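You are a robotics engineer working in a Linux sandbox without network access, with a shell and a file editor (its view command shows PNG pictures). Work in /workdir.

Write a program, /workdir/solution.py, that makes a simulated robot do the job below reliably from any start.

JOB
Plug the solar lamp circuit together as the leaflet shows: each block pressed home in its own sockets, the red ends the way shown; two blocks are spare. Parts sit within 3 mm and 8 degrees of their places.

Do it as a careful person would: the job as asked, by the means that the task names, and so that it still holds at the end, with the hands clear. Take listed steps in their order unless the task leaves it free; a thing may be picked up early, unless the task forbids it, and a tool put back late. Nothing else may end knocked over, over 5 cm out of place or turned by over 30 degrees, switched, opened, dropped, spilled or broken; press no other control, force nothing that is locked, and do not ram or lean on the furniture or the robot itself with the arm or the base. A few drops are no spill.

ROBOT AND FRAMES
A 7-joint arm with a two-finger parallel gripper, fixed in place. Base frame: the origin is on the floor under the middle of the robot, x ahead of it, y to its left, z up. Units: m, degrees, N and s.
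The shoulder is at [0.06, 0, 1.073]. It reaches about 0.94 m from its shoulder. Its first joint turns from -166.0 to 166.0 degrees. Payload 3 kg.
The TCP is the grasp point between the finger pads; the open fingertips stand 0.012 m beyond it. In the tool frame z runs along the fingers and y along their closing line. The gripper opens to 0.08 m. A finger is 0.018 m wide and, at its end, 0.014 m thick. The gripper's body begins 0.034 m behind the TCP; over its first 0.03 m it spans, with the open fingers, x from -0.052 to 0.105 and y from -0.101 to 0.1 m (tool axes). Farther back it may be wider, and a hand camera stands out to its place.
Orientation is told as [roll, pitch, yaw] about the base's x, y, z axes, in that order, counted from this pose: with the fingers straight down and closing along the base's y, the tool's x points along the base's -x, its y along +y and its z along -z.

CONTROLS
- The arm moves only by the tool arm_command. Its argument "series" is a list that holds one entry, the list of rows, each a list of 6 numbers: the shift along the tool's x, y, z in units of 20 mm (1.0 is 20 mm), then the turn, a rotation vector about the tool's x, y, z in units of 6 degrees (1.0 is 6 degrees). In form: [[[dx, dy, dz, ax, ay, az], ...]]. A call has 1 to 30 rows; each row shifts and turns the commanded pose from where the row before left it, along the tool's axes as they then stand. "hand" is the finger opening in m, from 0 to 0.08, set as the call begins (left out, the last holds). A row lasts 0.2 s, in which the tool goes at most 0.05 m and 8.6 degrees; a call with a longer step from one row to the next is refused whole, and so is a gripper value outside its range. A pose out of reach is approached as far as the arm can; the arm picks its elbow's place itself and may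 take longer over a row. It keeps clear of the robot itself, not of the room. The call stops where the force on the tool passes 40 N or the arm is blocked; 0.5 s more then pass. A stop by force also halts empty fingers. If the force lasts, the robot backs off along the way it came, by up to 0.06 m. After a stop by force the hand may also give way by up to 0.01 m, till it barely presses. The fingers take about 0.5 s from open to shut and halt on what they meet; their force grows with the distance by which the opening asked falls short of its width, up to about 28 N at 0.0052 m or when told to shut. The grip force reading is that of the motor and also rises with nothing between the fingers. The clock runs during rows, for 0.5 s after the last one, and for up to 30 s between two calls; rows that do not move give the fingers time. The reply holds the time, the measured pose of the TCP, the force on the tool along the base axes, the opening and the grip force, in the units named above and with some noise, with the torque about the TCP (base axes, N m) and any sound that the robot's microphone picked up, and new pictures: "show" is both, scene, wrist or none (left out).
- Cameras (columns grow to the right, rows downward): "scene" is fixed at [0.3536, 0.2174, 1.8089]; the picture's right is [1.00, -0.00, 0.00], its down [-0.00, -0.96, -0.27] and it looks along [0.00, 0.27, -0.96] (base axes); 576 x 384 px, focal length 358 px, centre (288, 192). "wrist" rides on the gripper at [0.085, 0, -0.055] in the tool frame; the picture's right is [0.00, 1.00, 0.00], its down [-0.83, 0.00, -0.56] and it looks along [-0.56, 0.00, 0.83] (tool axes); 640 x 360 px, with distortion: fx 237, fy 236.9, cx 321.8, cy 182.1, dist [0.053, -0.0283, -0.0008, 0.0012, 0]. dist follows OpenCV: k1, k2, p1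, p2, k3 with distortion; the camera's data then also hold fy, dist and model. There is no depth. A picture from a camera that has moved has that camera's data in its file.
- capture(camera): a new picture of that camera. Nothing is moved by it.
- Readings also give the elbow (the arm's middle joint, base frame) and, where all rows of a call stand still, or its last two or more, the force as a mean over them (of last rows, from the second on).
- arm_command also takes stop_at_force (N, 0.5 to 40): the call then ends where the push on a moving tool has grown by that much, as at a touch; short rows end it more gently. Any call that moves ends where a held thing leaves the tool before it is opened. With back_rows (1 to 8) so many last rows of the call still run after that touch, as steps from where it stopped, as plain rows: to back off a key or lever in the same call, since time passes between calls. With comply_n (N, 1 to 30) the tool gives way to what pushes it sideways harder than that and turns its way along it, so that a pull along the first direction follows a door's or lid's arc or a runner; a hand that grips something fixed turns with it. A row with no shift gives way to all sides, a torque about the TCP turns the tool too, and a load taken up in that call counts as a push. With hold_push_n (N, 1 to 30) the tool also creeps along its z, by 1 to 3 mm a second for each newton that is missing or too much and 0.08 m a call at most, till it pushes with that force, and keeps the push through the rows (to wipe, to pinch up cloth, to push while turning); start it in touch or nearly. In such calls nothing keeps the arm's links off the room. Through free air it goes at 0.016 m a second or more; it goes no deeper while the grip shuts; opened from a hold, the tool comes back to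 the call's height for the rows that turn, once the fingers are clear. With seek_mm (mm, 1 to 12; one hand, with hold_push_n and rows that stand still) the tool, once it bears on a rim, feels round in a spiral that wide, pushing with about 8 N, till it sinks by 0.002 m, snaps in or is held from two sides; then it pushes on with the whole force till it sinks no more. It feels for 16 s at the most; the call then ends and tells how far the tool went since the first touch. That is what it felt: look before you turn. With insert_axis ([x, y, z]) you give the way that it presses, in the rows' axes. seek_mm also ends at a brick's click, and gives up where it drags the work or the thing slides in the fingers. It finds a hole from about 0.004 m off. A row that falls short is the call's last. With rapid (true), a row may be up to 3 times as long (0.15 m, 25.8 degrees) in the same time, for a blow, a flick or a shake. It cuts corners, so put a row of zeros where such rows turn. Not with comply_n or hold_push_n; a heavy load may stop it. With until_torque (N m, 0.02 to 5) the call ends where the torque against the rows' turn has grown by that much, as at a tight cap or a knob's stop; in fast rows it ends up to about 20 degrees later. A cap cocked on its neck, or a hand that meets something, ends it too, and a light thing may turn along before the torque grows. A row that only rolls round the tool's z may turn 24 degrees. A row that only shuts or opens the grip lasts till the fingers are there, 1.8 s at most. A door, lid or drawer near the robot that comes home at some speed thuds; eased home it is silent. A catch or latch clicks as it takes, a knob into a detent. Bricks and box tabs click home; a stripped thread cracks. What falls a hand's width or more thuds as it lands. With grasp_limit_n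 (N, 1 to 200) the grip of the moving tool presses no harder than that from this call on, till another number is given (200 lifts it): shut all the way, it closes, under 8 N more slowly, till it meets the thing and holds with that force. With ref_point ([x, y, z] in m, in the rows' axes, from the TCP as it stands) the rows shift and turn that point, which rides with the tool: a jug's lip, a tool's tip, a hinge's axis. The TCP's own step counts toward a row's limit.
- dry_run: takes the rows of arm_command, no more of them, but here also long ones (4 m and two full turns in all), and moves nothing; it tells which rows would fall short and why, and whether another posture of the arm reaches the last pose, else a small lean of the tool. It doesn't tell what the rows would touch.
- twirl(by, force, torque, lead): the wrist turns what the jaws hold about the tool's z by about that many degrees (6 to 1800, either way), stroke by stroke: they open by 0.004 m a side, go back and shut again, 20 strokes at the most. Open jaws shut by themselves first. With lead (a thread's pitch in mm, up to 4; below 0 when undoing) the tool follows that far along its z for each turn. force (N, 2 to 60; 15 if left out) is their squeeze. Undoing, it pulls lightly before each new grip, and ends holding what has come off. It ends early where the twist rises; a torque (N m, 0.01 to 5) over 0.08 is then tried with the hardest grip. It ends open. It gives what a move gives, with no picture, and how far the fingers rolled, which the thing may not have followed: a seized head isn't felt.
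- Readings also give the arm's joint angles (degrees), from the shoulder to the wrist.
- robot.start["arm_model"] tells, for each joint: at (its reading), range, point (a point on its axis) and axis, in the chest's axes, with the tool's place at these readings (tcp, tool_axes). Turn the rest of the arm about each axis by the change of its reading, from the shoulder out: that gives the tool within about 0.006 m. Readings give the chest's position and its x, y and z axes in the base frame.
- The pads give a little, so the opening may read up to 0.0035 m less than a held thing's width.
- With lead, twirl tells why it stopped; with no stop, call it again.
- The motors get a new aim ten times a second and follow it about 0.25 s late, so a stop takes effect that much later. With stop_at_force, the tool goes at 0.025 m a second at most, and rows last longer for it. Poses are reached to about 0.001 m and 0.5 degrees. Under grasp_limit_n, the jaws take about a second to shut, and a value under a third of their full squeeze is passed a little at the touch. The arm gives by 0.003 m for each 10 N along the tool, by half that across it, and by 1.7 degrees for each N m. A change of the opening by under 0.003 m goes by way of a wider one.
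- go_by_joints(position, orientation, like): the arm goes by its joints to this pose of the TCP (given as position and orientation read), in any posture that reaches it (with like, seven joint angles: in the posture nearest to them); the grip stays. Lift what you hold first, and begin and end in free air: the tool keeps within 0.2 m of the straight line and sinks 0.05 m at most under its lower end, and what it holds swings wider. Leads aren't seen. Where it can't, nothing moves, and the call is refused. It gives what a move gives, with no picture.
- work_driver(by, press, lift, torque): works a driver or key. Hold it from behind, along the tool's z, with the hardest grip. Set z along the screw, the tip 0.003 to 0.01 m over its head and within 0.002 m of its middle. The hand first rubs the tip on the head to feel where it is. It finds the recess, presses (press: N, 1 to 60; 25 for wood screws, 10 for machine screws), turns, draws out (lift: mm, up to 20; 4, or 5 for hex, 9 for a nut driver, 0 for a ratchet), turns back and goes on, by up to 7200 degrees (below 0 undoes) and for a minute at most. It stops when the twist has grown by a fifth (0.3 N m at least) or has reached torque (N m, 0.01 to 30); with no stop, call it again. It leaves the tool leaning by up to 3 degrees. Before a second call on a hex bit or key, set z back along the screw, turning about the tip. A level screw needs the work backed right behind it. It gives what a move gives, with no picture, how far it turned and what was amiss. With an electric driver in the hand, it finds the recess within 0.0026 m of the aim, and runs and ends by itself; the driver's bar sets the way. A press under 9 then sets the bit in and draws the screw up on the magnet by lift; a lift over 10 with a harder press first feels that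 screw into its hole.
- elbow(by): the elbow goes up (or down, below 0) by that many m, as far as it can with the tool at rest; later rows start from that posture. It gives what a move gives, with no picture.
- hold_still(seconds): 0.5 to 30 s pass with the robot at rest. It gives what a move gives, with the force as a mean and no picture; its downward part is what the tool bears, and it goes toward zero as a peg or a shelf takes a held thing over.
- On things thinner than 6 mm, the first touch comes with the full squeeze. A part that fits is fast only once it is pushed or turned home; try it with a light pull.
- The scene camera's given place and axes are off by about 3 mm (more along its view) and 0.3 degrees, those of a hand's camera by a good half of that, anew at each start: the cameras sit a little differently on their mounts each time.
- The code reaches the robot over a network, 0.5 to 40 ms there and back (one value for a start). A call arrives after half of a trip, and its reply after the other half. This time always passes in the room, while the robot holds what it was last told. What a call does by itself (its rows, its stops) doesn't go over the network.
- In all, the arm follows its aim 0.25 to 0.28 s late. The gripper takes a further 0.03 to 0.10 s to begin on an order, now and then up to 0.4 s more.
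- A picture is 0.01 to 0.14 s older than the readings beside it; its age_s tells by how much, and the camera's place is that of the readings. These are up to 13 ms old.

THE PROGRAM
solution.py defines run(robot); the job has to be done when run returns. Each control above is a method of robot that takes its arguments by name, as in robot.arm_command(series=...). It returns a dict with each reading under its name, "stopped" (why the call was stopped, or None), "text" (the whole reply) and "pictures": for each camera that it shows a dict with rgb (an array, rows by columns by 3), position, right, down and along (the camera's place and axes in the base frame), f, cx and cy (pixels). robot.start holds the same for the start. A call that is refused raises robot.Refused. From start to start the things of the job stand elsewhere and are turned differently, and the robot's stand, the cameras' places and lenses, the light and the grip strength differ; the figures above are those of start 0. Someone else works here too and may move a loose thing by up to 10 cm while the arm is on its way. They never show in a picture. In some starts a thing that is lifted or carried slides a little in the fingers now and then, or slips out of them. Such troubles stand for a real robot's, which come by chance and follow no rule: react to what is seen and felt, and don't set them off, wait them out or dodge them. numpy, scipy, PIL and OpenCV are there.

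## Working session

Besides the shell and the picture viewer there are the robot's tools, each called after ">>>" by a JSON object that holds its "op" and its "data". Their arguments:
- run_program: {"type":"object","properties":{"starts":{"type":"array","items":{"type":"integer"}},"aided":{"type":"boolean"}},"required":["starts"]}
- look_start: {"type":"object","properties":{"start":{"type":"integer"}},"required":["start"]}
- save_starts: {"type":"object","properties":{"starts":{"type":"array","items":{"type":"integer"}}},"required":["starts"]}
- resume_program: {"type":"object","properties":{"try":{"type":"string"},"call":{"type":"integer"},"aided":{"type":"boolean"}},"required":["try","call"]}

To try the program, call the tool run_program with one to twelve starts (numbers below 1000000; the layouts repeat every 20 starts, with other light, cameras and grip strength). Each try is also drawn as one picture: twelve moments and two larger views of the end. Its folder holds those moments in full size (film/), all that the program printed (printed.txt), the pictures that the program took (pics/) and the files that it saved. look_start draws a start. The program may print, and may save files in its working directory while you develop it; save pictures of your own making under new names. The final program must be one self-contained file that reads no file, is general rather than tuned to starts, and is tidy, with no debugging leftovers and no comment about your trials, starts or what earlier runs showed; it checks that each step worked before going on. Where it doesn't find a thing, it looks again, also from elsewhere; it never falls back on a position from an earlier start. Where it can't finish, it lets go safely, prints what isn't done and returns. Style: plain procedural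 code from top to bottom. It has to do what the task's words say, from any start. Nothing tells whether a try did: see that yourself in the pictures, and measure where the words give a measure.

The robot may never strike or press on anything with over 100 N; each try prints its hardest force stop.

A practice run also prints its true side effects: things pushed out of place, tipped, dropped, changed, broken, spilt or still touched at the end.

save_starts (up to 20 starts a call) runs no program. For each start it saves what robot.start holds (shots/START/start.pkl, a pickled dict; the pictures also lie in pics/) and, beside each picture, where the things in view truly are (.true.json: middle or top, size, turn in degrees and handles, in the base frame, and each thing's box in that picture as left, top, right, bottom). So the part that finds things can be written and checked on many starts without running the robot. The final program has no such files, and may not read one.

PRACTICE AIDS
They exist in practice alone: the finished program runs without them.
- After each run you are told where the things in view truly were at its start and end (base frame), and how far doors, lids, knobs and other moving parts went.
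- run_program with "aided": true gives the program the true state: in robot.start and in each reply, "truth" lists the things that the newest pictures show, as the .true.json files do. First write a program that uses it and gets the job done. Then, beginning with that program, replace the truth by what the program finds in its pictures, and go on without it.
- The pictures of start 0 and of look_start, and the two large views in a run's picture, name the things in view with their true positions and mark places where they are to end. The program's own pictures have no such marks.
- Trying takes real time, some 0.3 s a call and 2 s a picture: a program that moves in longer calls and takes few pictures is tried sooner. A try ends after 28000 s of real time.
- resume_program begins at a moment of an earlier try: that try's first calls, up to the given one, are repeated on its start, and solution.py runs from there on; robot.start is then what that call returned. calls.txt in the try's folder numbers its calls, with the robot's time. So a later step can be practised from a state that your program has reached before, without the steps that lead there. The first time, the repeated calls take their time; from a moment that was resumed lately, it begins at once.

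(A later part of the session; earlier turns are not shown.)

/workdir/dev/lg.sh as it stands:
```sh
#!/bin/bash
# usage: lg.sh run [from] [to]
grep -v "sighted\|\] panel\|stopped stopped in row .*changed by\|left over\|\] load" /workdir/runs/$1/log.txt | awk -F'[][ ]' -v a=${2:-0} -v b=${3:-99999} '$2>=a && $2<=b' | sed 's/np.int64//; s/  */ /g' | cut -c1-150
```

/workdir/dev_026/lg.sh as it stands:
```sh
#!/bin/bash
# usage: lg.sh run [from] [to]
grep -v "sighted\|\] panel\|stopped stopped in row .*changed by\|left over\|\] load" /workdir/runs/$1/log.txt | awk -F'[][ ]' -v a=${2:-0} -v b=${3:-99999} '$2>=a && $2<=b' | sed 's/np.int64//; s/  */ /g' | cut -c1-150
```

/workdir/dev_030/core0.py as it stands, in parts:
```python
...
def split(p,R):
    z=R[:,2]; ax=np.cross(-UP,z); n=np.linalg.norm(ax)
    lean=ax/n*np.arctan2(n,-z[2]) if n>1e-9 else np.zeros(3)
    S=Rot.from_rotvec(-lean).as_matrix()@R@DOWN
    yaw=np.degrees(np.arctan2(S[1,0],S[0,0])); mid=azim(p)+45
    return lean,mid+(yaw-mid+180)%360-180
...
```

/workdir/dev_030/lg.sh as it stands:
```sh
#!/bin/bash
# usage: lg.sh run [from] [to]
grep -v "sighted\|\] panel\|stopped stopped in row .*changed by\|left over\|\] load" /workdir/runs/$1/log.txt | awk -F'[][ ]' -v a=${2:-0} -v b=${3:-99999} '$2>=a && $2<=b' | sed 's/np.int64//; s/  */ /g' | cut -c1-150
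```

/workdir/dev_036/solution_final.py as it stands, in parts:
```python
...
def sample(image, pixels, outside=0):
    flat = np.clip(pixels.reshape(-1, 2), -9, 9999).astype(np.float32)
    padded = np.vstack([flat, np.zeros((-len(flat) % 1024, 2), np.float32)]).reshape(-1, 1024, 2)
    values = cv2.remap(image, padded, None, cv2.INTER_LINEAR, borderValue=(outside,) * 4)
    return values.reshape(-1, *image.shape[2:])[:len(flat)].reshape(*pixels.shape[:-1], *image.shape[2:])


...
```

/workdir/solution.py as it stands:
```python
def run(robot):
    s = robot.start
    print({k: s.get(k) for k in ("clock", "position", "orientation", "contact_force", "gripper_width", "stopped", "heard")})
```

View /tmp/m.png

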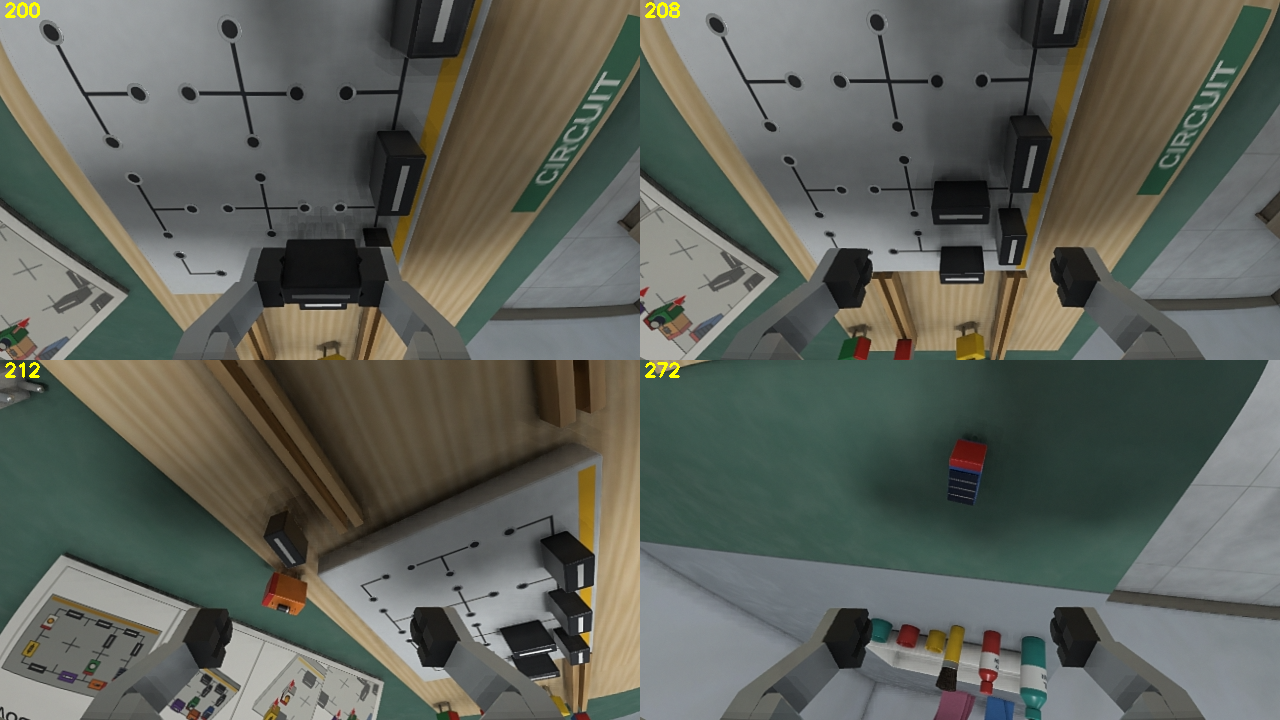

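>>> {"op": "resume_program", "data": {"try": "037_start217", "call": 43}}

```text
start 217: the program ran to its end; ended at 108 s after 0 calls; force stops 0; side effects: circuit black y00 is still touched; picture: runs/040_start217/film.png
truly, at the start (base frame, m): solar block middle [0.037, 0.792, 0.769], turned -58.0 degrees; diode block middle [0.566, 0.543, 0.78], turned -16.0 degrees; capacitor block middle [0.274, 0.815, 0.782], turned -108.0 degrees; fuse block middle [0.707, 0.349, 0.78], turned -27.0 degrees; resistor block middle [0.179, 0.712, 0.78], turned -98.0 degrees; lamp block middle [0.736, 0.432, 0.765], turned -2.0 degrees; link block middle [0.198, 0.581, 0.777], turned -166.0 degrees; link block middle [0.569, 0.486, 0.777], turned 125.0 degrees; link block middle [0.452, 0.374, 0.779], turned -179.0 degrees; link block middle [0.462, 0.264, 0.777], turned 159.0 degrees; link block middle [0.289, 0.47, 0.777], turned -159.0 degrees; link block middle [0.615, 0.279, 0.777], turned 161.0 degrees; spare resistor block middle [0.59, 0.245, 0.782], turned -45.0 degrees; socket panel middle [0.403, 0.544, 0.77], turned -45.0 degrees; circuit work board middle [0.385, 0.527, 0.762], turned -45.0 degrees
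truly, at the end (base frame, m): solar block middle [0.037, 0.792, 0.769], turned -58.0 degrees; diode block middle [0.566, 0.543, 0.78], turned -16.0 degrees; capacitor block middle [0.274, 0.815, 0.782], turned -108.0 degrees; fuse block middle [0.707, 0.349, 0.78], turned -27.0 degrees; resistor block middle [0.179, 0.712, 0.78], turned -98.0 degrees; lamp block middle [0.736, 0.432, 0.765], turned -2.0 degrees; link block middle [0.198, 0.581, 0.777], turned -166.0 degrees; link block middle [0.569, 0.486, 0.777], turned 125.0 degrees; link block middle [0.452, 0.374, 0.779], turned -179.0 degrees; link block middle [0.462, 0.264, 0.777], turned 159.0 degrees; link block middle [0.289, 0.47, 0.777], turned -159.0 degrees; link block middle [0.615, 0.279, 0.777], turned 161.0 degrees; spare resistor block middle [0.59, 0.245, 0.782], turned -45.0 degrees; circuit work board middle [0.385, 0.527, 0.762], turned -45.0 degrees; socket panel middle [0.403, 0.544, 0.77], turned -45.0 degrees
{'clock': 107.6, 'position': [0.4624, 0.2643, 0.7884], 'orientation': [0.0, -0.1, -21.5], 'contact_force': [-1.0, -0.3, 0.2], 'gripper_width': 0.0135, 'stopped': None, 'heard': None}
```

```bash
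cd /workdir; python3 - <<'E'
import cv2,numpy as np
N=['035','039','041','044','049','058']
I=[]
for n in N:
    im=cv2.imread(f'runs/037_start217/pics/{n}_wrist.png')
    cv2.putText(im,n,(4,16),0,.6,(0,255,255),2); I.append(im)
cv2.imwrite('/tmp/m.png',np.vstack([np.hstack(I[i:i+2]) for i in range(0,6,2)]))
E
dev/lg.sh 038_start217 0 75
```

```text
[29 50s] board [-0. -0. 0.] 0.909
[29 50s] leaflet [ 0.037 0.217 -0.031] 0.957
[35 92s] inspected link 10.4 [ 0.24 -0.156 0.003] [0. 0. 1.] 159.0
[38 109s] grasp True [ 0.359 0.933 -0. 0. ] 0.026 [0. 0. 5.] -2.4
[38 109s] hover link 11.3 1668 [-0.149 0.252 0. ]
[43 117s] grip link True 0 0.014 0.014 35.9 [-0.187 0.343 -0.602]
[43 117s] slant 0.086
[45 120s] held link 76 [ 0.2 -0.1 -0.6] far 5 [ 0.7 -0.4 -0.6]
[45 120s] deliver link True [-0.06 -0.06 0.011] [0. 0. 1.] 0.331
[48 128s] held link 82 [ 0.2 0. -1.3] far 5 [ 0.3 -0. -2.1]
[50 132s] held link 79 [ 0.2 0.1 -1.2] far 7 [ 0.8 -0.3 -1.7]
[53 138s] short link [-0. -0. 0.1] True : the force on the tool changed b
[53 138s] short link [-0. -0. 0.1] True : the force on the tool changed b
[54 140s] snapped None
[58 146s] seated link 10.4 1851 0
[65 158s] inspected link 8.8 [-0.028 -0.133 0.003] [0. 0. 1.] -159.3
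[68 169s] grasp True [-0.353 0.936 -0. 0. ] 0.026 [-0. 0. 5.] -2.4
[68 169s] hover link 10.1 1651 [0.356 0.486 0. ]
[72 176s] grip link True 0 0.013 0.014 35.9 [0.618 0.158 0.513]
[72 176s] slant 0.063
[74 180s] held link 99 [-0.1 -0.3 -1. ] far 4 [ 0.1 -0.5 -1.1]
[74 180s] deliver link True [ 0. -0.06 0.011] [0. 0. 1.] 0.718
```

View /tmp/m.png

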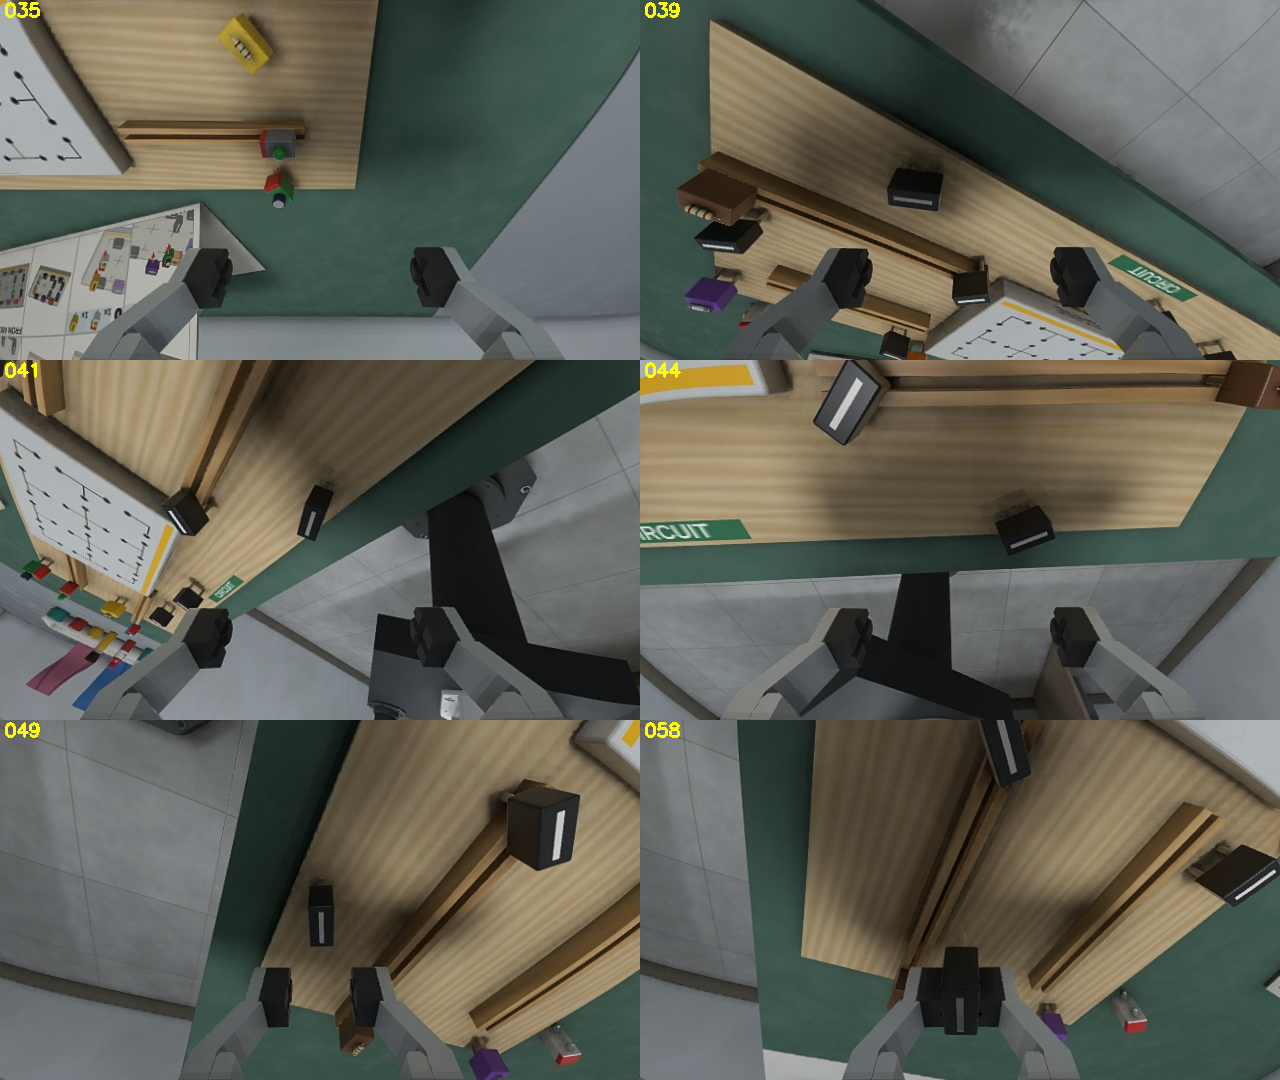

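```bash
cd /workdir; python3 - <<'E'
import glob,re
for d in sorted(glob.glob('runs/03[5-8]_*')):
    L=[l.split() for l in open(d+'/calls.txt')]
    t=[0]+[float(l[1]) for l in L]
    s=[(l[0],round(t[i+1]-t[i],1),round(t[i]-t[i-1],1)) for i,l in enumerate(L) if l[3]=='arm_command' and t[i+1]-t[i]<0.87 and i>0]
    print(d[5:],s)
E
cat runs/0[23]*/log.txt | grep "stopped stopped" | sed 's/^\[[^]]*\] //; s/row [0-9]*/row N/; s/;.*//; s/[0-9.]* N/X N/g' | sort | uniq -c | sort -rn | head -20
```

```text
035_start131 [('144', 0.8, 6.5)]
035_start135 [('242', 0.7, 6.5), ('291', 0.7, 6.5)]
035_start136 [('457', 0.7, 6.6)]
035_start137 [('320', 0.7, 6.5)]
035_start138 [('67', 0.7, 6.5)]
035_start142 []
035_start143 [('79', 0.8, 6.7)]
035_start148 []
036_start200 []
036_start201 [('240', 0.8, 6.5)]
036_start202 []
036_start203 [('190', 0.7, 6.6), ('219', 0.8, 6.5)]
036_start204 [('66', 0.7, 6.6), ('94', 0.7, 6.6), ('363', 0.8, 6.5)]
036_start205 [('409', 0.8, 6.5)]
036_start206 [('112', 0.7, 6.5), ('363', 0.7, 6.5)]
036_start207 [('68', 0.7, 6.6)]
036_start208 [('172', 0.7, 6.5), ('391', 0.7, 6.5)]
036_start209 [('37', 0.7, 6.5), ('385', 0.7, 6.5)]
037_start210 []
037_start211 []
037_start212 []
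037_start213 [('212', 0.7, 6.5), ('452', 0.7, 6.6)]
037_start214 []
037_start215 [('280', 0.7, 6.5)]
037_start216 [('482', 0.8, 6.5)]
037_start217 [('43', 0.8, 1.1)]
037_start218 []
037_start219 []
038_start200 []
038_start217 []
038_start219 [('211', 0.8, 6.5), ('604', 0.7, 6.6)]
    970 stopped stopped in rowX N: the force on the tool changed by as much as was asked
    257 stopped stopped in rowX N: it sank and bears again, or is held from two sides
     18 stopped stopped in rowX N: the held thing left the tool
      5 stopped stopped in rowX N: the force on the tool passed its limit at X N (the readings are from after the stop)
```

```bash
cd /workdir; grep -B3 -A2 "passed its limit" runs/0[23]*/log.txt | cut -c1-220
```

```text
runs/023_start12/log.txt-[41 108s] drag link [47.3 -8.3  0. ] 0.0
runs/023_start12/log.txt-[43 113s] left over [-0.   0.5  0.4] 0.2 0
runs/023_start12/log.txt-[44 114s] touch [ 0.236 -0.51  -0.549] [-2.  -2.5  6.8]
runs/023_start12/log.txt:[45 118s] stopped stopped in row 14: the force on the tool passed its limit at 40 N (the readings are from after the stop); the commanded pose is now the measured one [-0.4, -0.8, 2.5]
runs/023_start12/log.txt:[45 118s] dragged [32.7 -7.  -0.6] [-0.4 -0.8  2.5] stopped in row 14: the force on the tool passed its limit at 40 N (the readings are from after the stop); the commanded pose is now the measure
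runs/023_start12/log.txt-[54 131s] sighted link 2.8 [ 0.151 -0.038 -0.014] (np.float64(7.88), 17053)
runs/023_start12/log.txt-[54 131s] inspected link 7.1 [ 0.15  -0.039 -0.015] [ 0.  1. -0.] -147.1
--
runs/023_start12/log.txt-[65 158s] drag link [28.  0.  0.] 0.0
runs/023_start12/log.txt-[67 162s] left over [-0.5  1.1  0.1] 0.3 0
runs/023_start12/log.txt-[68 164s] touch [ 0.463 -0.969 -0.343] [-2.5 -2.8  7.5]
runs/023_start12/log.txt:[69 165s] stopped stopped in row 4: the force on the tool passed its limit at 40 N (the readings are from after the stop); the commanded pose is now the measured one [-0.1, -0.1, 0.2]
runs/023_start12/log.txt:[69 165s] dragged [ 4.8 -0.5 -0.4] [-0.1 -0.1  0.2] stopped in row 4: the force on the tool passed its limit at 40 N (the readings are from after the stop); the commanded pose is now the measured
runs/023_start12/log.txt-[76 177s] sighted link 2.9 [ 0.151 -0.037 -0.014] (np.float64(7.82), 18922)
runs/023_start12/log.txt-[76 177s] sighted link 0.69 [ 0.111 -0.157  0.004] (np.float64(1.66), 290)
--
runs/023_start52/log.txt-[41 106s] drag link [47.3 -8.3  0. ] 0.0
runs/023_start52/log.txt-[44 111s] left over [-0.6  0.1  0.6] 0.1 1
runs/023_start52/log.txt-[45 113s] touch [ 0.524  0.22  -0.157] [-2.2 -3.   7.3]
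runs/023_start52/log.txt:[46 114s] stopped stopped in row 4: the force on the tool passed its limit at 40 N (the readings are from after the stop); the commanded pose is now the measured one [0.4, 0.3, 1.6]
runs/023_start52/log.txt:[46 114s] dragged [ 5.6 -0.5 -0.1] [0.4 0.3 1.6] stopped in row 4: the force on the tool passed its limit at 40 N (the readings are from after the stop); the commanded pose is now the measured on
runs/023_start52/log.txt-[55 132s] sighted link 2.8 [ 0.135 -0.05  -0.014] (np.float64(5.52), 16291)
runs/023_start52/log.txt-[55 132s] sighted link 1.5 [ 0.083 -0.162  0.004] (np.float64(2.2), 328)
--
runs/023_start52/log.txt-[66 158s] drag link [43.3 -7.6  0. ] 0.0
runs/023_start52/log.txt-[68 162s] left over [ 0.4 -0.7  0.4] 0.3 0
runs/023_start52/log.txt-[69 164s] touch [-0.653  0.728  0.27 ] [-1.6 -0.2  9.2]
runs/023_start52/log.txt:[70 168s] stopped stopped in row 16: the force on the tool passed its limit at 40 N (the readings are from after the stop); the commanded pose is now the measured one [0.6, -1.2, 1.2]
runs/023_start52/log.txt:[70 168s] dragged [38.4 -8.3 -0. ] [ 0.6 -1.2  1.2] stopped in row 16: the force on the tool passed its limit at 40 N (the readings are from after the stop); the commanded pose is now the measure
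runs/023_start52/log.txt-[78 182s] sighted link 2.9 [ 0.155 -0.036 -0.014] (np.float64(7.27), 17059)
runs/023_start52/log.txt-[78 182s] inspected link 7.2 [ 0.153 -0.035 -0.015] [-0.  1. -0.] -147.7
--
runs/031_start132/log.txt-[156 313s] inspected link 6.3 [ 0.136 -0.052 -0.015] [0. 1. 0.] -147.0
runs/031_start132/log.txt-[159 327s] drag link [34.6 20.   0. ] 0.0
runs/031_start132/log.txt-[161 331s] left over [ 0.4 -0.1  0.6] 0.2 0
runs/031_start132/log.txt:[164 336s] stopped stopped in row 4: the force on the tool passed its limit at 40 N (the readings are from after the stop); the commanded pose is now the measured one [0.0, 0.1, 0.4]
runs/031_start132/log.txt:[164 336s] dragged [ 4.8  3.  -0.4] [0.  0.1 0.4] stopped in row 4: the force on the tool passed its limit at 40 N (the readings are from after the stop); the commanded pose is now the measured 
runs/031_start132/log.txt-[173 348s] sighted link 2.8 [ 0.186 -0.054 -0.014] (np.float64(6.73), 14866)
runs/031_start132/log.txt-[173 348s] sighted link 0.87 [ 0.13  -0.042 -0.005] None
```

```bash
cd /workdir; cp dev_036/solution_final.py solution.py; md5sum solution.py; grep -n "trace(\|keep(\|open(\|pickle\|truth\|TODO" solution.py; grep -n -i "#.*\(trial\|earlier\|run \|runs\|start\)" solution.py; python3 -c "
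import random
r=random.SystemRandom(); L=r.sample(range(20),12); print([r.randrange(100,49000)*20+l for l in L], L)"
```

```text
f91b589e0f2b6950b5bfad4bc40e7de2  solution.py
[856936, 722297, 100104, 816982, 187554, 247933, 224359, 524645, 756232, 313047, 327790, 260163] [16, 17, 4, 2, 14, 13, 19, 5, 12, 7, 10, 3]
```

>>> {"op": "run_program", "data": {"starts": [856936,722297,100104,816982,187554,247933,224359,524645,756232,313047]}}

```text
start 856936: the program ran to its end; ended at 1154 s after 521 calls; force stops 0; side effects: none; picture: runs/041_start856936/film.png
truly, at the start (base frame, m): solar block middle [0.57, 0.579, 0.769], turned 42.0 degrees; diode block middle [0.368, 0.353, 0.78], turned 130.0 degrees; capacitor block middle [0.105, 0.796, 0.773], turned 32.0 degrees; fuse block middle [0.505, 0.334, 0.78], turned -108.0 degrees; resistor block middle [0.175, 0.665, 0.78], turned 120.0 degrees; lamp block middle [0.578, 0.488, 0.774], turned 130.0 degrees; link block middle [0.247, 0.782, 0.777], turned -109.0 degrees; link block middle [0.279, 0.36, 0.777], turned 176.0 degrees; link block middle [0.084, 0.564, 0.777], turned -78.0 degrees; link block middle [0.33, 0.256, 0.768], turned 16.0 degrees; link block middle [0.16, 0.475, 0.777], turned -41.0 degrees; link block middle [0.48, 0.162, 0.777], turned 143.0 degrees; socket panel middle [0.368, 0.509, 0.77], turned -45.0 degrees; circuit work board middle [0.35, 0.491, 0.762], turned -45.0 degrees; spare resistor block middle [0.554, 0.209, 0.782], turned -45.0 degrees; spare lamp block middle [0.192, 0.742, 0.785], turned -45.0 degrees
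truly, at the end (base frame, m): solar block middle [0.324, 0.593, 0.786], turned 45.0 degrees; diode block middle [0.366, 0.593, 0.788], turned 136.0 degrees; capacitor block middle [0.366, 0.551, 0.791], turned 46.0 degrees; fuse block middle [0.409, 0.551, 0.788], turned -45.0 degrees; resistor block middle [0.452, 0.466, 0.788], turned -135.0 degrees; lamp block middle [0.409, 0.424, 0.791], turned 46.0 degrees; link block middle [0.324, 0.508, 0.785], turned -135.0 degrees; link block middle [0.282, 0.55, 0.785], turned 46.0 degrees; link block middle [0.367, 0.423, 0.785], turned -45.0 degrees; link block middle [0.451, 0.508, 0.785], turned 135.0 degrees; link block middle [0.282, 0.508, 0.785], turned -45.0 degrees; link block middle [0.324, 0.466, 0.785], turned 135.0 degrees; socket panel middle [0.367, 0.508, 0.77], turned -45.0 degrees; circuit work board middle [0.35, 0.491, 0.762], turned -45.0 degrees; spare lamp block middle [0.192, 0.742, 0.785], turned -45.0 degrees; circuit leaflet middle [0.563, 0.755, 0.883], turned -48.0 degrees
All twelve blocks are plugged in.

start 722297: the program ran to its end; ended at 1034 s after 458 calls; force stops 0; side effects: none; picture: runs/041_start722297/film.png
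truly, at the start (base frame, m): solar block middle [0.037, 0.792, 0.769], turned -58.0 degrees; diode block middle [0.566, 0.543, 0.78], turned -17.0 degrees; capacitor block middle [0.274, 0.815, 0.782], turned -108.0 degrees; fuse block middle [0.707, 0.349, 0.78], turned -27.0 degrees; resistor block middle [0.179, 0.712, 0.78], turned -98.0 degrees; lamp block middle [0.736, 0.432, 0.765], turned -2.0 degrees; link block middle [0.198, 0.581, 0.777], turned -166.0 degrees; link block middle [0.569, 0.486, 0.777], turned 125.0 degrees; link block middle [0.452, 0.374, 0.779], turned -179.0 degrees; link block middle [0.462, 0.264, 0.777], turned 159.0 degrees; link block middle [0.289, 0.47, 0.777], turned -159.0 degrees; link block middle [0.615, 0.279, 0.777], turned 161.0 degrees; spare lamp block middle [0.227, 0.777, 0.785], turned -45.0 degrees; circuit work board middle [0.385, 0.527, 0.762], turned -45.0 degrees; socket panel middle [0.403, 0.544, 0.77], turned -45.0 degrees
truly, at the end (base frame, m): solar block middle [0.361, 0.629, 0.786], turned 45.0 degrees; diode block middle [0.403, 0.629, 0.788], turned 135.0 degrees; capacitor block middle [0.403, 0.587, 0.791], turned 45.0 degrees; fuse block middle [0.446, 0.586, 0.788], turned 136.0 degrees; resistor block middle [0.488, 0.502, 0.788], turned -135.0 degrees; lamp block middle [0.446, 0.459, 0.791], turned 45.0 degrees; link block middle [0.318, 0.587, 0.785], turned -135.0 degrees; link block middle [0.488, 0.544, 0.785], turned -45.0 degrees; link block middle [0.403, 0.459, 0.785], turned 135.0 degrees; link block middle [0.318, 0.544, 0.785], turned -45.0 degrees; link block middle [0.361, 0.502, 0.785], turned 135.0 degrees; link block middle [0.361, 0.544, 0.785], turned -135.0 degrees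; socket panel middle [0.403, 0.544, 0.77], turned -45.0 degrees; circuit work board middle [0.385, 0.527, 0.762], turned -45.0 degrees; circuit leaflet middle [0.626, 0.757, 0.883], turned -28.0 degrees; spare lamp block middle [0.227, 0.777, 0.785], turned -45.0 degrees
All twelve blocks are plugged in.

start 100104: the program ran to its end; ended at 1134 s after 516 calls; force stops 0; side effects: none; picture: runs/041_start100104/film.png
truly, at the start (base frame, m): solar block middle [0.134, 0.67, 0.778], turned 174.0 degrees; diode block middle [0.427, 0.397, 0.768], turned 54.0 degrees; capacitor block middle [-0.016, 0.614, 0.782], turned -135.0 degrees; fuse block middle [0.518, 0.294, 0.78], turned -92.0 degrees; resistor block middle [-0.053, 0.801, 0.765], turned -50.0 degrees; lamp block middle [0.427, 0.499, 0.783], turned 165.0 degrees; link block middle [0.117, 0.508, 0.777], turned 174.0 degrees; link block middle [0.287, 0.334, 0.777], turned 106.0 degrees; link block middle [0.038, 0.593, 0.777], turned 14.0 degrees; link block middle [0.545, 0.518, 0.757], turned -13.0 degrees; link block middle [0.087, 0.541, 0.777], turned -92.0 degrees; link block middle [0.382, 0.214, 0.777], turned 48.0 degrees; socket panel middle [0.262, 0.544, 0.77], turned -45.0 degrees; circuit work board middle [0.244, 0.527, 0.762], turned -45.0 degrees
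truly, at the end (base frame, m): solar block middle [0.219, 0.629, 0.786], turned 46.0 degrees; diode block middle [0.261, 0.629, 0.788], turned 135.0 degrees; capacitor block middle [0.262, 0.587, 0.791], turned 45.0 degrees; fuse block middle [0.304, 0.587, 0.788], turned -45.0 degrees; resistor block middle [0.347, 0.502, 0.788], turned -135.0 degrees; lamp block middle [0.304, 0.459, 0.791], turned 45.0 degrees; link block middle [0.177, 0.544, 0.785], turned 136.0 degrees; link block middle [0.177, 0.586, 0.785], turned 45.0 degrees; link block middle [0.262, 0.459, 0.785], turned 135.0 degrees; link block middle [0.346, 0.544, 0.785], turned 135.0 degrees; link block middle [0.219, 0.502, 0.785], turned 136.0 degrees; link block middle [0.219, 0.544, 0.785], turned 45.0 degrees; socket panel middle [0.262, 0.544, 0.77], turned -45.0 degrees; circuit work board middle [0.244, 0.527, 0.762], turned -45.0 degrees; circuit leaflet middle [0.527, 0.705, 0.883], turned -43.0 degrees; spare lamp block middle [0.086, 0.777, 0.785], turned -45.0 degrees
All twelve blocks are plugged in.

start 816982: the program ran to its end; ended at 1137 s after 529 calls; force stops 0; side effects: none; picture: runs/041_start816982/film.png
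truly, at the start (base frame, m): solar block middle [0.267, 0.818, 0.778], turned -172.0 degrees; diode block middle [0.291, 0.429, 0.78], turned -111.0 degrees; capacitor block middle [0.101, 0.817, 0.773], turned -71.0 degrees; fuse block middle [0.721, 0.326, 0.771], turned -154.0 degrees; resistor block middle [0.117, 0.729, 0.782], turned 76.0 degrees; lamp block middle [0.648, 0.516, 0.759], turned 106.0 degrees; link block middle [0.04, 0.732, 0.768], turned 82.0 degrees; link block middle [0.529, 0.238, 0.777], turned 28.0 degrees; link block middle [0.353, 0.387, 0.777], turned 103.0 degrees; link block middle [0.591, 0.148, 0.757], turned 4.0 degrees; link block middle [0.39, 0.761, 0.757], turned 67.0 degrees; link block middle [0.461, 0.272, 0.777], turned -27.0 degrees
truly, at the end (base frame, m): solar block middle [0.361, 0.629, 0.786], turned 45.0 degrees; diode block middle [0.403, 0.629, 0.788], turned 135.0 degrees; capacitor block middle [0.403, 0.586, 0.791], turned 45.0 degrees; fuse block middle [0.445, 0.586, 0.788], turned -45.0 degrees; resistor block middle [0.488, 0.501, 0.788], turned -135.0 degrees; lamp block middle [0.445, 0.459, 0.791], turned 46.0 degrees; link block middle [0.318, 0.586, 0.785], turned -135.0 degrees; link block middle [0.403, 0.459, 0.785], turned -45.0 degrees; link block middle [0.318, 0.544, 0.785], turned 135.0 degrees; link block middle [0.36, 0.544, 0.785], turned -136.0 degrees; link block middle [0.488, 0.544, 0.785], turned 135.0 degrees; link block middle [0.36, 0.501, 0.785], turned -45.0 degrees; socket panel middle [0.403, 0.544, 0.77], turned -45.0 degrees; circuit work board middle [0.385, 0.527, 0.762], turned -45.0 degrees; circuit leaflet middle [0.674, 0.693, 0.883], turned -55.0 degrees; spare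 lamp block middle [0.227, 0.777, 0.785], turned -45.0 degrees
All twelve blocks are plugged in.

start 187554: the program ran to its end; ended at 927 s after 420 calls; force stops 0; side effects: none; picture: runs/041_start187554/film.png
truly, at the start (base frame, m): solar block middle [0.189, 0.446, 0.778], turned -177.0 degrees; diode block middle [0.578, 0.314, 0.78], turned -99.0 degrees; capacitor block middle [0.284, 0.641, 0.782], turned 105.0 degrees; fuse block middle [0.531, 0.224, 0.78], turned -53.0 degrees; resistor block middle [0.12, 0.526, 0.78], turned -93.0 degrees; lamp block middle [0.265, 0.247, 0.759], turned -160.0 degrees; link block middle [0.066, 0.555, 0.777], turned 160.0 degrees; link block middle [0.464, 0.328, 0.777], turned 152.0 degrees; link block middle [-0.005, 0.629, 0.777], turned -163.0 degrees; link block middle [0.63, 0.284, 0.777], turned -169.0 degrees; link block middle [0.074, 0.683, 0.777], turned -76.0 degrees; link block middle [0.274, 0.332, 0.777], turned -52.0 degrees; spare resistor block middle [0.519, 0.174, 0.782], turned -45.0 degrees; socket panel middle [0.332, 0.474, 0.77], turned -45.0 degrees; circuit work board middle [0.315, 0.456, 0.762], turned -45.0 degrees
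truly, at the end (base frame, m): solar block middle [0.29, 0.558, 0.786], turned 44.0 degrees; diode block middle [0.332, 0.558, 0.788], turned 135.0 degrees; capacitor block middle [0.332, 0.515, 0.791], turned 44.0 degrees; fuse block middle [0.374, 0.515, 0.788], turned 134.0 degrees; resistor block middle [0.416, 0.43, 0.788], turned 44.0 degrees; lamp block middle [0.373, 0.388, 0.791], turned 45.0 degrees; link block middle [0.289, 0.431, 0.785], turned 134.0 degrees; link block middle [0.247, 0.474, 0.785], turned 135.0 degrees; link block middle [0.247, 0.516, 0.785], turned -135.0 degrees; link block middle [0.289, 0.473, 0.785], turned 45.0 degrees; link block middle [0.416, 0.472, 0.785], turned -46.0 degrees; link block middle [0.331, 0.388, 0.785], turned -45.0 degrees; socket panel middle [0.332, 0.473, 0.77], turned -45.0 degrees; circuit work board middle [0.315, 0.456, 0.762], turned -45.0 degrees; circuit leaflet middle [0.498, 0.726, 0.883], turned -44.0 degrees; spare lamp block middle [0.156, 0.706, 0.785], turned -45.0 degrees
All twelve blocks are plugged in.

start 247933: the program ran to its end; ended at 990 s after 458 calls; force stops 0; side effects: none; picture: runs/041_start247933/film.png
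truly, at the start (base frame, m): solar block middle [0.024, 0.788, 0.768], turned -109.0 degrees; diode block middle [0.47, 0.372, 0.78], turned -148.0 degrees; capacitor block middle [-0.063, 0.654, 0.765], turned -17.0 degrees; fuse block middle [0.599, 0.404, 0.78], turned 19.0 degrees; resistor block middle [0.327, 0.803, 0.759], turned 53.0 degrees; lamp block middle [0.526, 0.338, 0.783], turned 148.0 degrees; link block middle [0.356, 0.685, 0.777], turned 122.0 degrees; link block middle [0.409, 0.308, 0.777], turned 51.0 degrees; link block middle [0.395, 0.64, 0.777], turned 166.0 degrees; link block middle [0.153, 0.544, 0.777], turned 137.0 degrees; link block middle [0.069, 0.522, 0.757], turned 78.0 degrees; link block middle [0.407, 0.461, 0.777], turned 179.0 degrees; circuit work board middle [0.279, 0.562, 0.762], turned -45.0 degrees; socket panel middle [0.297, 0.58, 0.77], turned -45.0 degrees
truly, at the end (base frame, m): solar block middle [0.253, 0.663, 0.786], turned 45.0 degrees; diode block middle [0.296, 0.663, 0.788], turned 136.0 degrees; capacitor block middle [0.296, 0.621, 0.791], turned 46.0 degrees; fuse block middle [0.338, 0.621, 0.788], turned 135.0 degrees; resistor block middle [0.382, 0.537, 0.788], turned 46.0 degrees; lamp block middle [0.34, 0.494, 0.791], turned 45.0 degrees; link block middle [0.254, 0.578, 0.785], turned -135.0 degrees; link block middle [0.212, 0.577, 0.785], turned 136.0 degrees; link block middle [0.211, 0.62, 0.785], turned 46.0 degrees; link block middle [0.254, 0.535, 0.785], turned 136.0 degrees; link block middle [0.381, 0.579, 0.785], turned 135.0 degrees; link block middle [0.297, 0.493, 0.785], turned -45.0 degrees; socket panel middle [0.296, 0.578, 0.77], turned -44.0 degrees; circuit work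 board middle [0.279, 0.562, 0.762], turned -45.0 degrees; circuit leaflet middle [0.483, 0.815, 0.883], turned -42.0 degrees; spare lamp block middle [0.121, 0.812, 0.785], turned -45.0 degrees
All twelve blocks are plugged in.

start 224359: the program ran to its end; ended at 1026 s after 474 calls; force stops 0; side effects: none; picture: runs/041_start224359/film.png
truly, at the start (base frame, m): solar block middle [0.22, 0.719, 0.778], turned -106.0 degrees; diode block middle [0.484, 0.513, 0.771], turned 132.0 degrees; capacitor block middle [-0.044, 0.593, 0.766], turned -113.0 degrees; fuse block middle [0.353, 0.237, 0.78], turned -154.0 degrees; resistor block middle [0.104, 0.48, 0.78], turned -133.0 degrees; lamp block middle [0.479, 0.327, 0.768], turned 130.0 degrees; link block middle [0.217, 0.826, 0.765], turned -140.0 degrees; link block middle [0.448, 0.554, 0.768], turned -125.0 degrees; link block middle [-0.064, 0.803, 0.768], turned -20.0 degrees; link block middle [0.453, 0.298, 0.777], turned -74.0 degrees; link block middle [-0.138, 0.728, 0.768], turned -81.0 degrees; link block middle [0.204, 0.375, 0.777], turned -83.0 degrees; socket panel middle [0.262, 0.544, 0.77], turned -45.0 degrees; circuit work board middle [0.244, 0.527, 0.762], turned -45.0 degrees; spare resistor block middle [0.448, 0.245, 0.782], turned -45.0 degrees
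truly, at the end (base frame, m): solar block middle [0.219, 0.628, 0.786], turned 45.0 degrees; diode block middle [0.262, 0.628, 0.788], turned 136.0 degrees; capacitor block middle [0.261, 0.586, 0.791], turned 45.0 degrees; fuse block middle [0.304, 0.586, 0.788], turned -45.0 degrees; resistor block middle [0.346, 0.501, 0.788], turned 45.0 degrees; lamp block middle [0.304, 0.459, 0.791], turned 45.0 degrees; link block middle [0.346, 0.543, 0.785], turned 134.0 degrees; link block middle [0.261, 0.459, 0.785], turned -45.0 degrees; link block middle [0.219, 0.544, 0.785], turned 45.0 degrees; link block middle [0.177, 0.544, 0.785], turned -45.0 degrees; link block middle [0.177, 0.586, 0.785], turned 45.0 degrees; link block middle [0.219, 0.501, 0.785], turned -45.0 degrees; socket panel middle [0.261, 0.544, 0.77], turned -45.0 degrees; circuit work board middle [0.244, 0.527, 0.762], turned -45.0 degrees; circuit leaflet middle [0.473, 0.745, 0.883], turned -48.0 degrees; spare lamp block middle [0.086, 0.777, 0.785], turned -45.0 degrees
All twelve blocks are plugged in.

start 524645: the program ran to its end; ended at 1254 s after 593 calls; force stops 0; side effects: none; picture: runs/041_start524645/film.png
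truly, at the start (base frame, m): solar block middle [0.31, 0.789, 0.759], turned 68.0 degrees; diode block middle [0.358, 0.644, 0.765], turned -138.0 degrees; capacitor block middle [0.1, 0.523, 0.782], turned 40.0 degrees; fuse block middle [0.45, 0.526, 0.78], turned 134.0 degrees; resistor block middle [0.284, 0.236, 0.759], turned 132.0 degrees; lamp block middle [0.583, 0.321, 0.783], turned -41.0 degrees; link block middle [0.215, 0.361, 0.777], turned 92.0 degrees; link block middle [0.503, 0.26, 0.777], turned -171.0 degrees; link block middle [0.031, 0.72, 0.768], turned -87.0 degrees; link block middle [0.153, 0.426, 0.777], turned 29.0 degrees; link block middle [0.206, 0.67, 0.779], turned -155.0 degrees; link block middle [0.491, 0.319, 0.777], turned 57.0 degrees
truly, at the end (base frame, m): solar block middle [0.289, 0.557, 0.786], turned 45.0 degrees; diode block middle [0.331, 0.557, 0.788], turned 135.0 degrees; capacitor block middle [0.331, 0.515, 0.791], turned 45.0 degrees; fuse block middle [0.374, 0.515, 0.788], turned 135.0 degrees; resistor block middle [0.416, 0.43, 0.788], turned -135.0 degrees; lamp block middle [0.374, 0.388, 0.791], turned 45.0 degrees; link block middle [0.246, 0.515, 0.785], turned 45.0 degrees; link block middle [0.246, 0.472, 0.785], turned 136.0 degrees; link block middle [0.416, 0.473, 0.785], turned -45.0 degrees; link block middle [0.331, 0.387, 0.785], turned 135.0 degrees; link block middle [0.289, 0.472, 0.785], turned -135.0 degrees; link block middle [0.289, 0.43, 0.785], turned 136.0 degrees; socket panel middle [0.331, 0.472, 0.77], turned -45.0 degrees; circuit work board middle [0.315, 0.456, 0.762], turned -45.0 degrees; circuit leaflet middle [0.585, 0.599, 0.883], turned -42.0 degrees; spare lamp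 block middle [0.156, 0.706, 0.785], turned -45.0 degrees
All twelve blocks are plugged in.

start 756232: the program ran to its end; ended at 1309 s after 582 calls; force stops 0; side effects: none; picture: runs/041_start756232/film.png
truly, at the start (base frame, m): solar block middle [0.132, 0.771, 0.778], turned -134.0 degrees; diode block middle [0.235, 0.502, 0.78], turned -50.0 degrees; capacitor block middle [0.034, 0.782, 0.759], turned -117.0 degrees; fuse block middle [0.704, 0.349, 0.78], turned -159.0 degrees; resistor block middle [0.349, 0.425, 0.78], turned -55.0 degrees; lamp block middle [0.609, 0.493, 0.783], turned 57.0 degrees; link block middle [0.289, 0.641, 0.777], turned -126.0 degrees; link block middle [0.466, 0.407, 0.766], turned 32.0 degrees; link block middle [0.161, 0.74, 0.777], turned 162.0 degrees; link block middle [0.629, 0.313, 0.777], turned 135.0 degrees; link block middle [0.209, 0.547, 0.777], turned -35.0 degrees; link block middle [0.778, 0.453, 0.768], turned -74.0 degrees; circuit work board middle [0.385, 0.527, 0.762], turned -45.0 degrees; socket panel middle [0.403, 0.544, 0.77], turned -45.0 degrees; spare lamp block middle [0.227, 0.777, 0.785], turned -45.0 degrees
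truly, at the end (base frame, m): solar block middle [0.361, 0.629, 0.786], turned 45.0 degrees; diode block middle [0.403, 0.628, 0.788], turned 135.0 degrees; capacitor block middle [0.403, 0.586, 0.791], turned 44.0 degrees; fuse block middle [0.445, 0.586, 0.788], turned -45.0 degrees; resistor block middle [0.487, 0.501, 0.788], turned -135.0 degrees; lamp block middle [0.445, 0.459, 0.791], turned 44.0 degrees; link block middle [0.402, 0.459, 0.785], turned -45.0 degrees; link block middle [0.36, 0.544, 0.785], turned -135.0 degrees; link block middle [0.318, 0.586, 0.785], turned 45.0 degrees; link block middle [0.36, 0.501, 0.785], turned -45.0 degrees; link block middle [0.318, 0.544, 0.785], turned -45.0 degrees; link block middle [0.488, 0.543, 0.785], turned -45.0 degrees; socket panel middle [0.403, 0.544, 0.77], turned -45.0 degrees; circuit work board middle [0.386, 0.527, 0.762], turned -45.0 degrees; spare lamp block middle [0.227, 0.777, 0.785], turned -45.0 degrees; circuit leaflet middle [0.58, 0.807, 0.883], turned -27.0 degrees
All twelve blocks are plugged in.

start 313047: the program ran to its end; ended at 971 s after 444 calls; force stops 0; side effects: none; picture: runs/041_start313047/film.png
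truly, at the start (base frame, m): solar block middle [0.4, 0.72, 0.778], turned 145.0 degrees; diode block middle [0.301, 0.411, 0.78], turned 98.0 degrees; capacitor block middle [0.202, 0.549, 0.782], turned 96.0 degrees; fuse block middle [0.504, 0.438, 0.78], turned 116.0 degrees; resistor block middle [0.243, 0.694, 0.78], turned 92.0 degrees; lamp block middle [0.444, 0.277, 0.783], turned 74.0 degrees; link block middle [0.293, 0.478, 0.777], turned 34.0 degrees; link block middle [0.408, 0.336, 0.777], turned 10.0 degrees; link block middle [0.253, 0.816, 0.777], turned 94.0 degrees; link block middle [0.233, 0.484, 0.777], turned -91.0 degrees; link block middle [0.116, 0.625, 0.777], turned 144.0 degrees; link block middle [0.54, 0.247, 0.777], turned 145.0 degrees; socket panel middle [0.368, 0.58, 0.77], turned -45.0 degrees; circuit work board middle [0.35, 0.562, 0.762], turned -45.0 degrees; spare resistor block middle [0.554, 0.28, 0.782], turned -45.0 degrees; circuit leaflet middle [0.527, 0.777, 0.883], turned -45.0 degrees
truly, at the end (base frame, m): solar block middle [0.325, 0.664, 0.786], turned 45.0 degrees; diode block middle [0.367, 0.664, 0.788], turned 135.0 degrees; capacitor block middle [0.367, 0.622, 0.791], turned 45.0 degrees; fuse block middle [0.41, 0.622, 0.788], turned 135.0 degrees; resistor block middle [0.452, 0.537, 0.788], turned 45.0 degrees; lamp block middle [0.409, 0.494, 0.791], turned 45.0 degrees; link block middle [0.367, 0.494, 0.785], turned 135.0 degrees; link block middle [0.325, 0.537, 0.785], turned -45.0 degrees; link block middle [0.452, 0.579, 0.785], turned 135.0 degrees; link block middle [0.282, 0.579, 0.785], turned -45.0 degrees; link block middle [0.325, 0.579, 0.785], turned -135.0 degrees; link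 block middle [0.282, 0.622, 0.785], turned -135.0 degrees; socket panel middle [0.367, 0.579, 0.77], turned -45.0 degrees; circuit work board middle [0.35, 0.562, 0.762], turned -45.0 degrees; circuit leaflet middle [0.527, 0.777, 0.883], turned -45.0 degrees; spare lamp block middle [0.192, 0.812, 0.785], turned -45.0 degrees
The resistor block has slipped out.
All twelve blocks are plugged in.
```

```bash
cd /workdir; md5sum solution.py dev_036/solution_final.py; cat runs/036_*/printed.txt runs/037_*/printed.txt runs/041_*/printed.txt | sort | uniq -c | sort -rn; python3 - <<'E'
import cv2,glob,numpy as np
I=[]
for d in sorted(glob.glob('runs/041_*')):
    f=sorted(glob.glob(d+'/pics/*_wrist.png'))[-1]
    im=cv2.resize(cv2.imread(f),(512,288),interpolation=cv2.INTER_AREA); cv2.putText(im,d.split('start')[1],(4,16),0,.6,(0,255,255),2); I.append(im)
I+= [np.zeros_like(I[0])]*2
cv2.imwrite('/tmp/ends.png',np.vstack([np.hstack(I[i:i+3]) for i in range(0,12,3)]))
E
```

```text
f91b589e0f2b6950b5bfad4bc40e7de2  solution.py
f91b589e0f2b6950b5bfad4bc40e7de2  dev_036/solution_final.py
     30 All twelve blocks are plugged in.
      4 Setback: the link block has slid in the fingers
      2 The resistor block has slipped out.
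      2 Setback: the solar block doesn't go in
      2 Setback: the link block isn't where it was
      2 Setback: the lift was stopped
      1 The solar block has slipped out.
      1 The link block has slipped out.
      1 The lamp block has slipped out.
      1 Setback: the lamp block has slid in the fingers
      1 Setback: the hand can't get at the fuse block
      1 Setback: the fuse block has slid in the fingers
      1 Setback: the fingers didn't shut on the link block
      1 Setback: the fingers didn't shut on the fuse block
      1 Setback: the block was lost
```

View /tmp/ends.png

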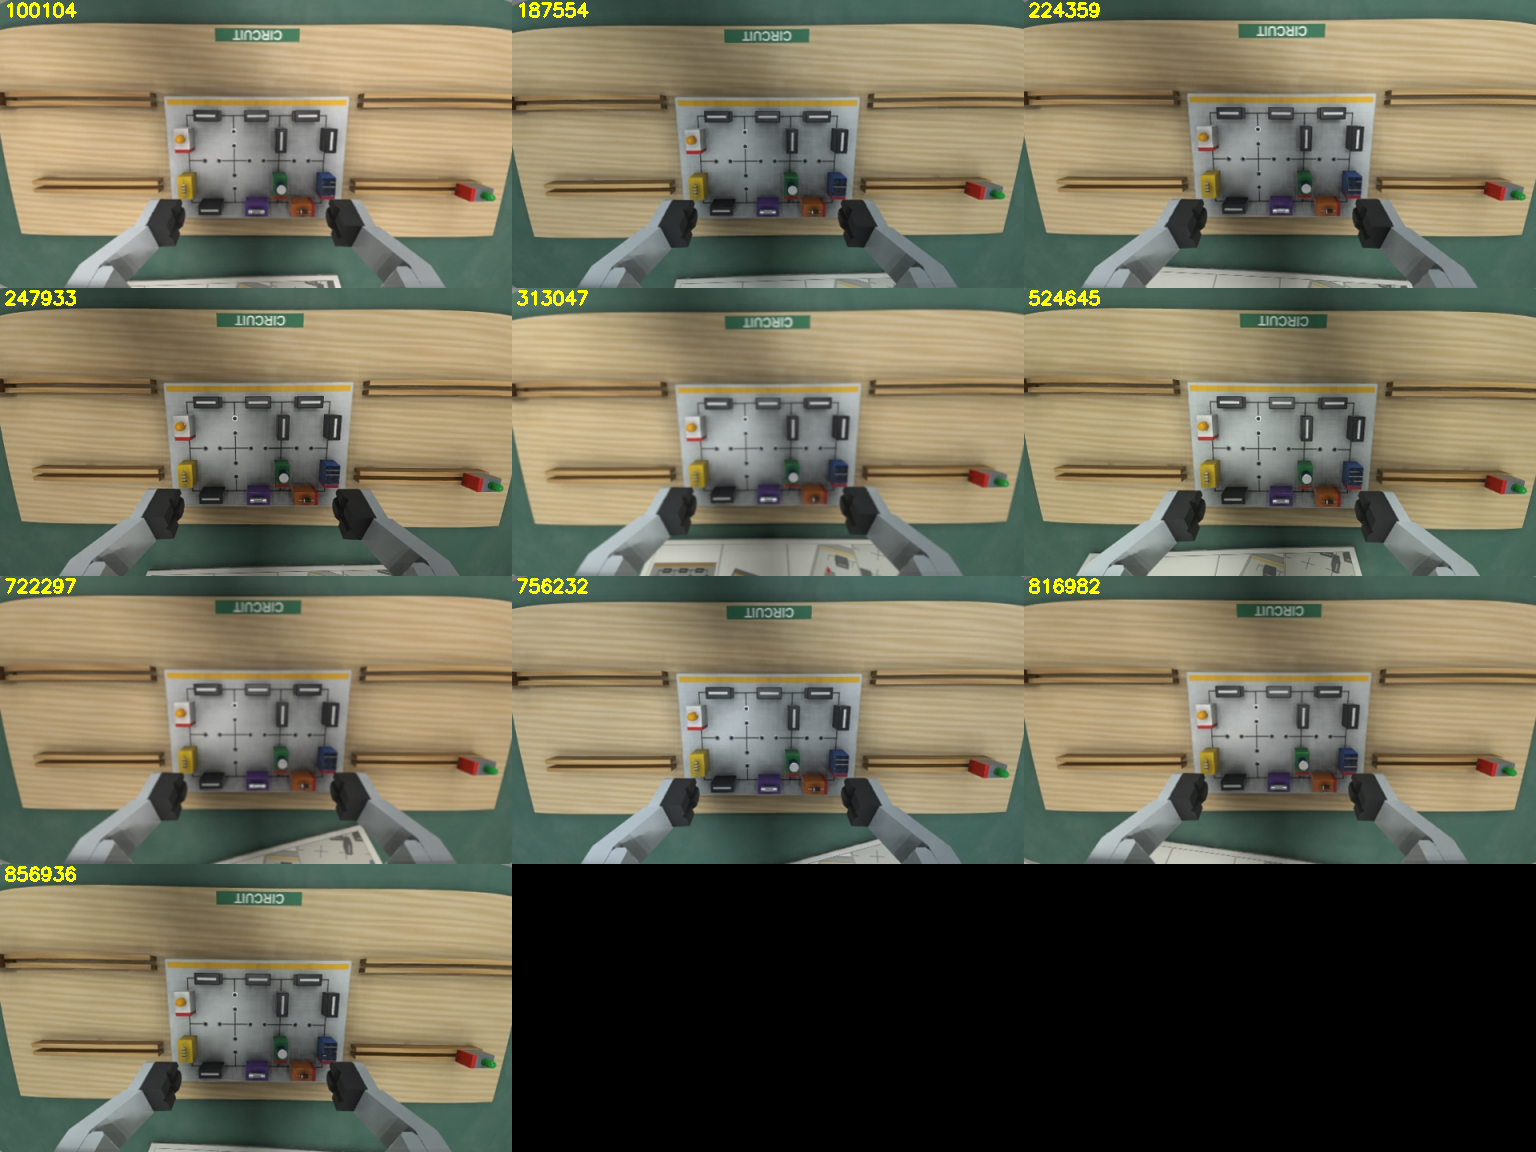

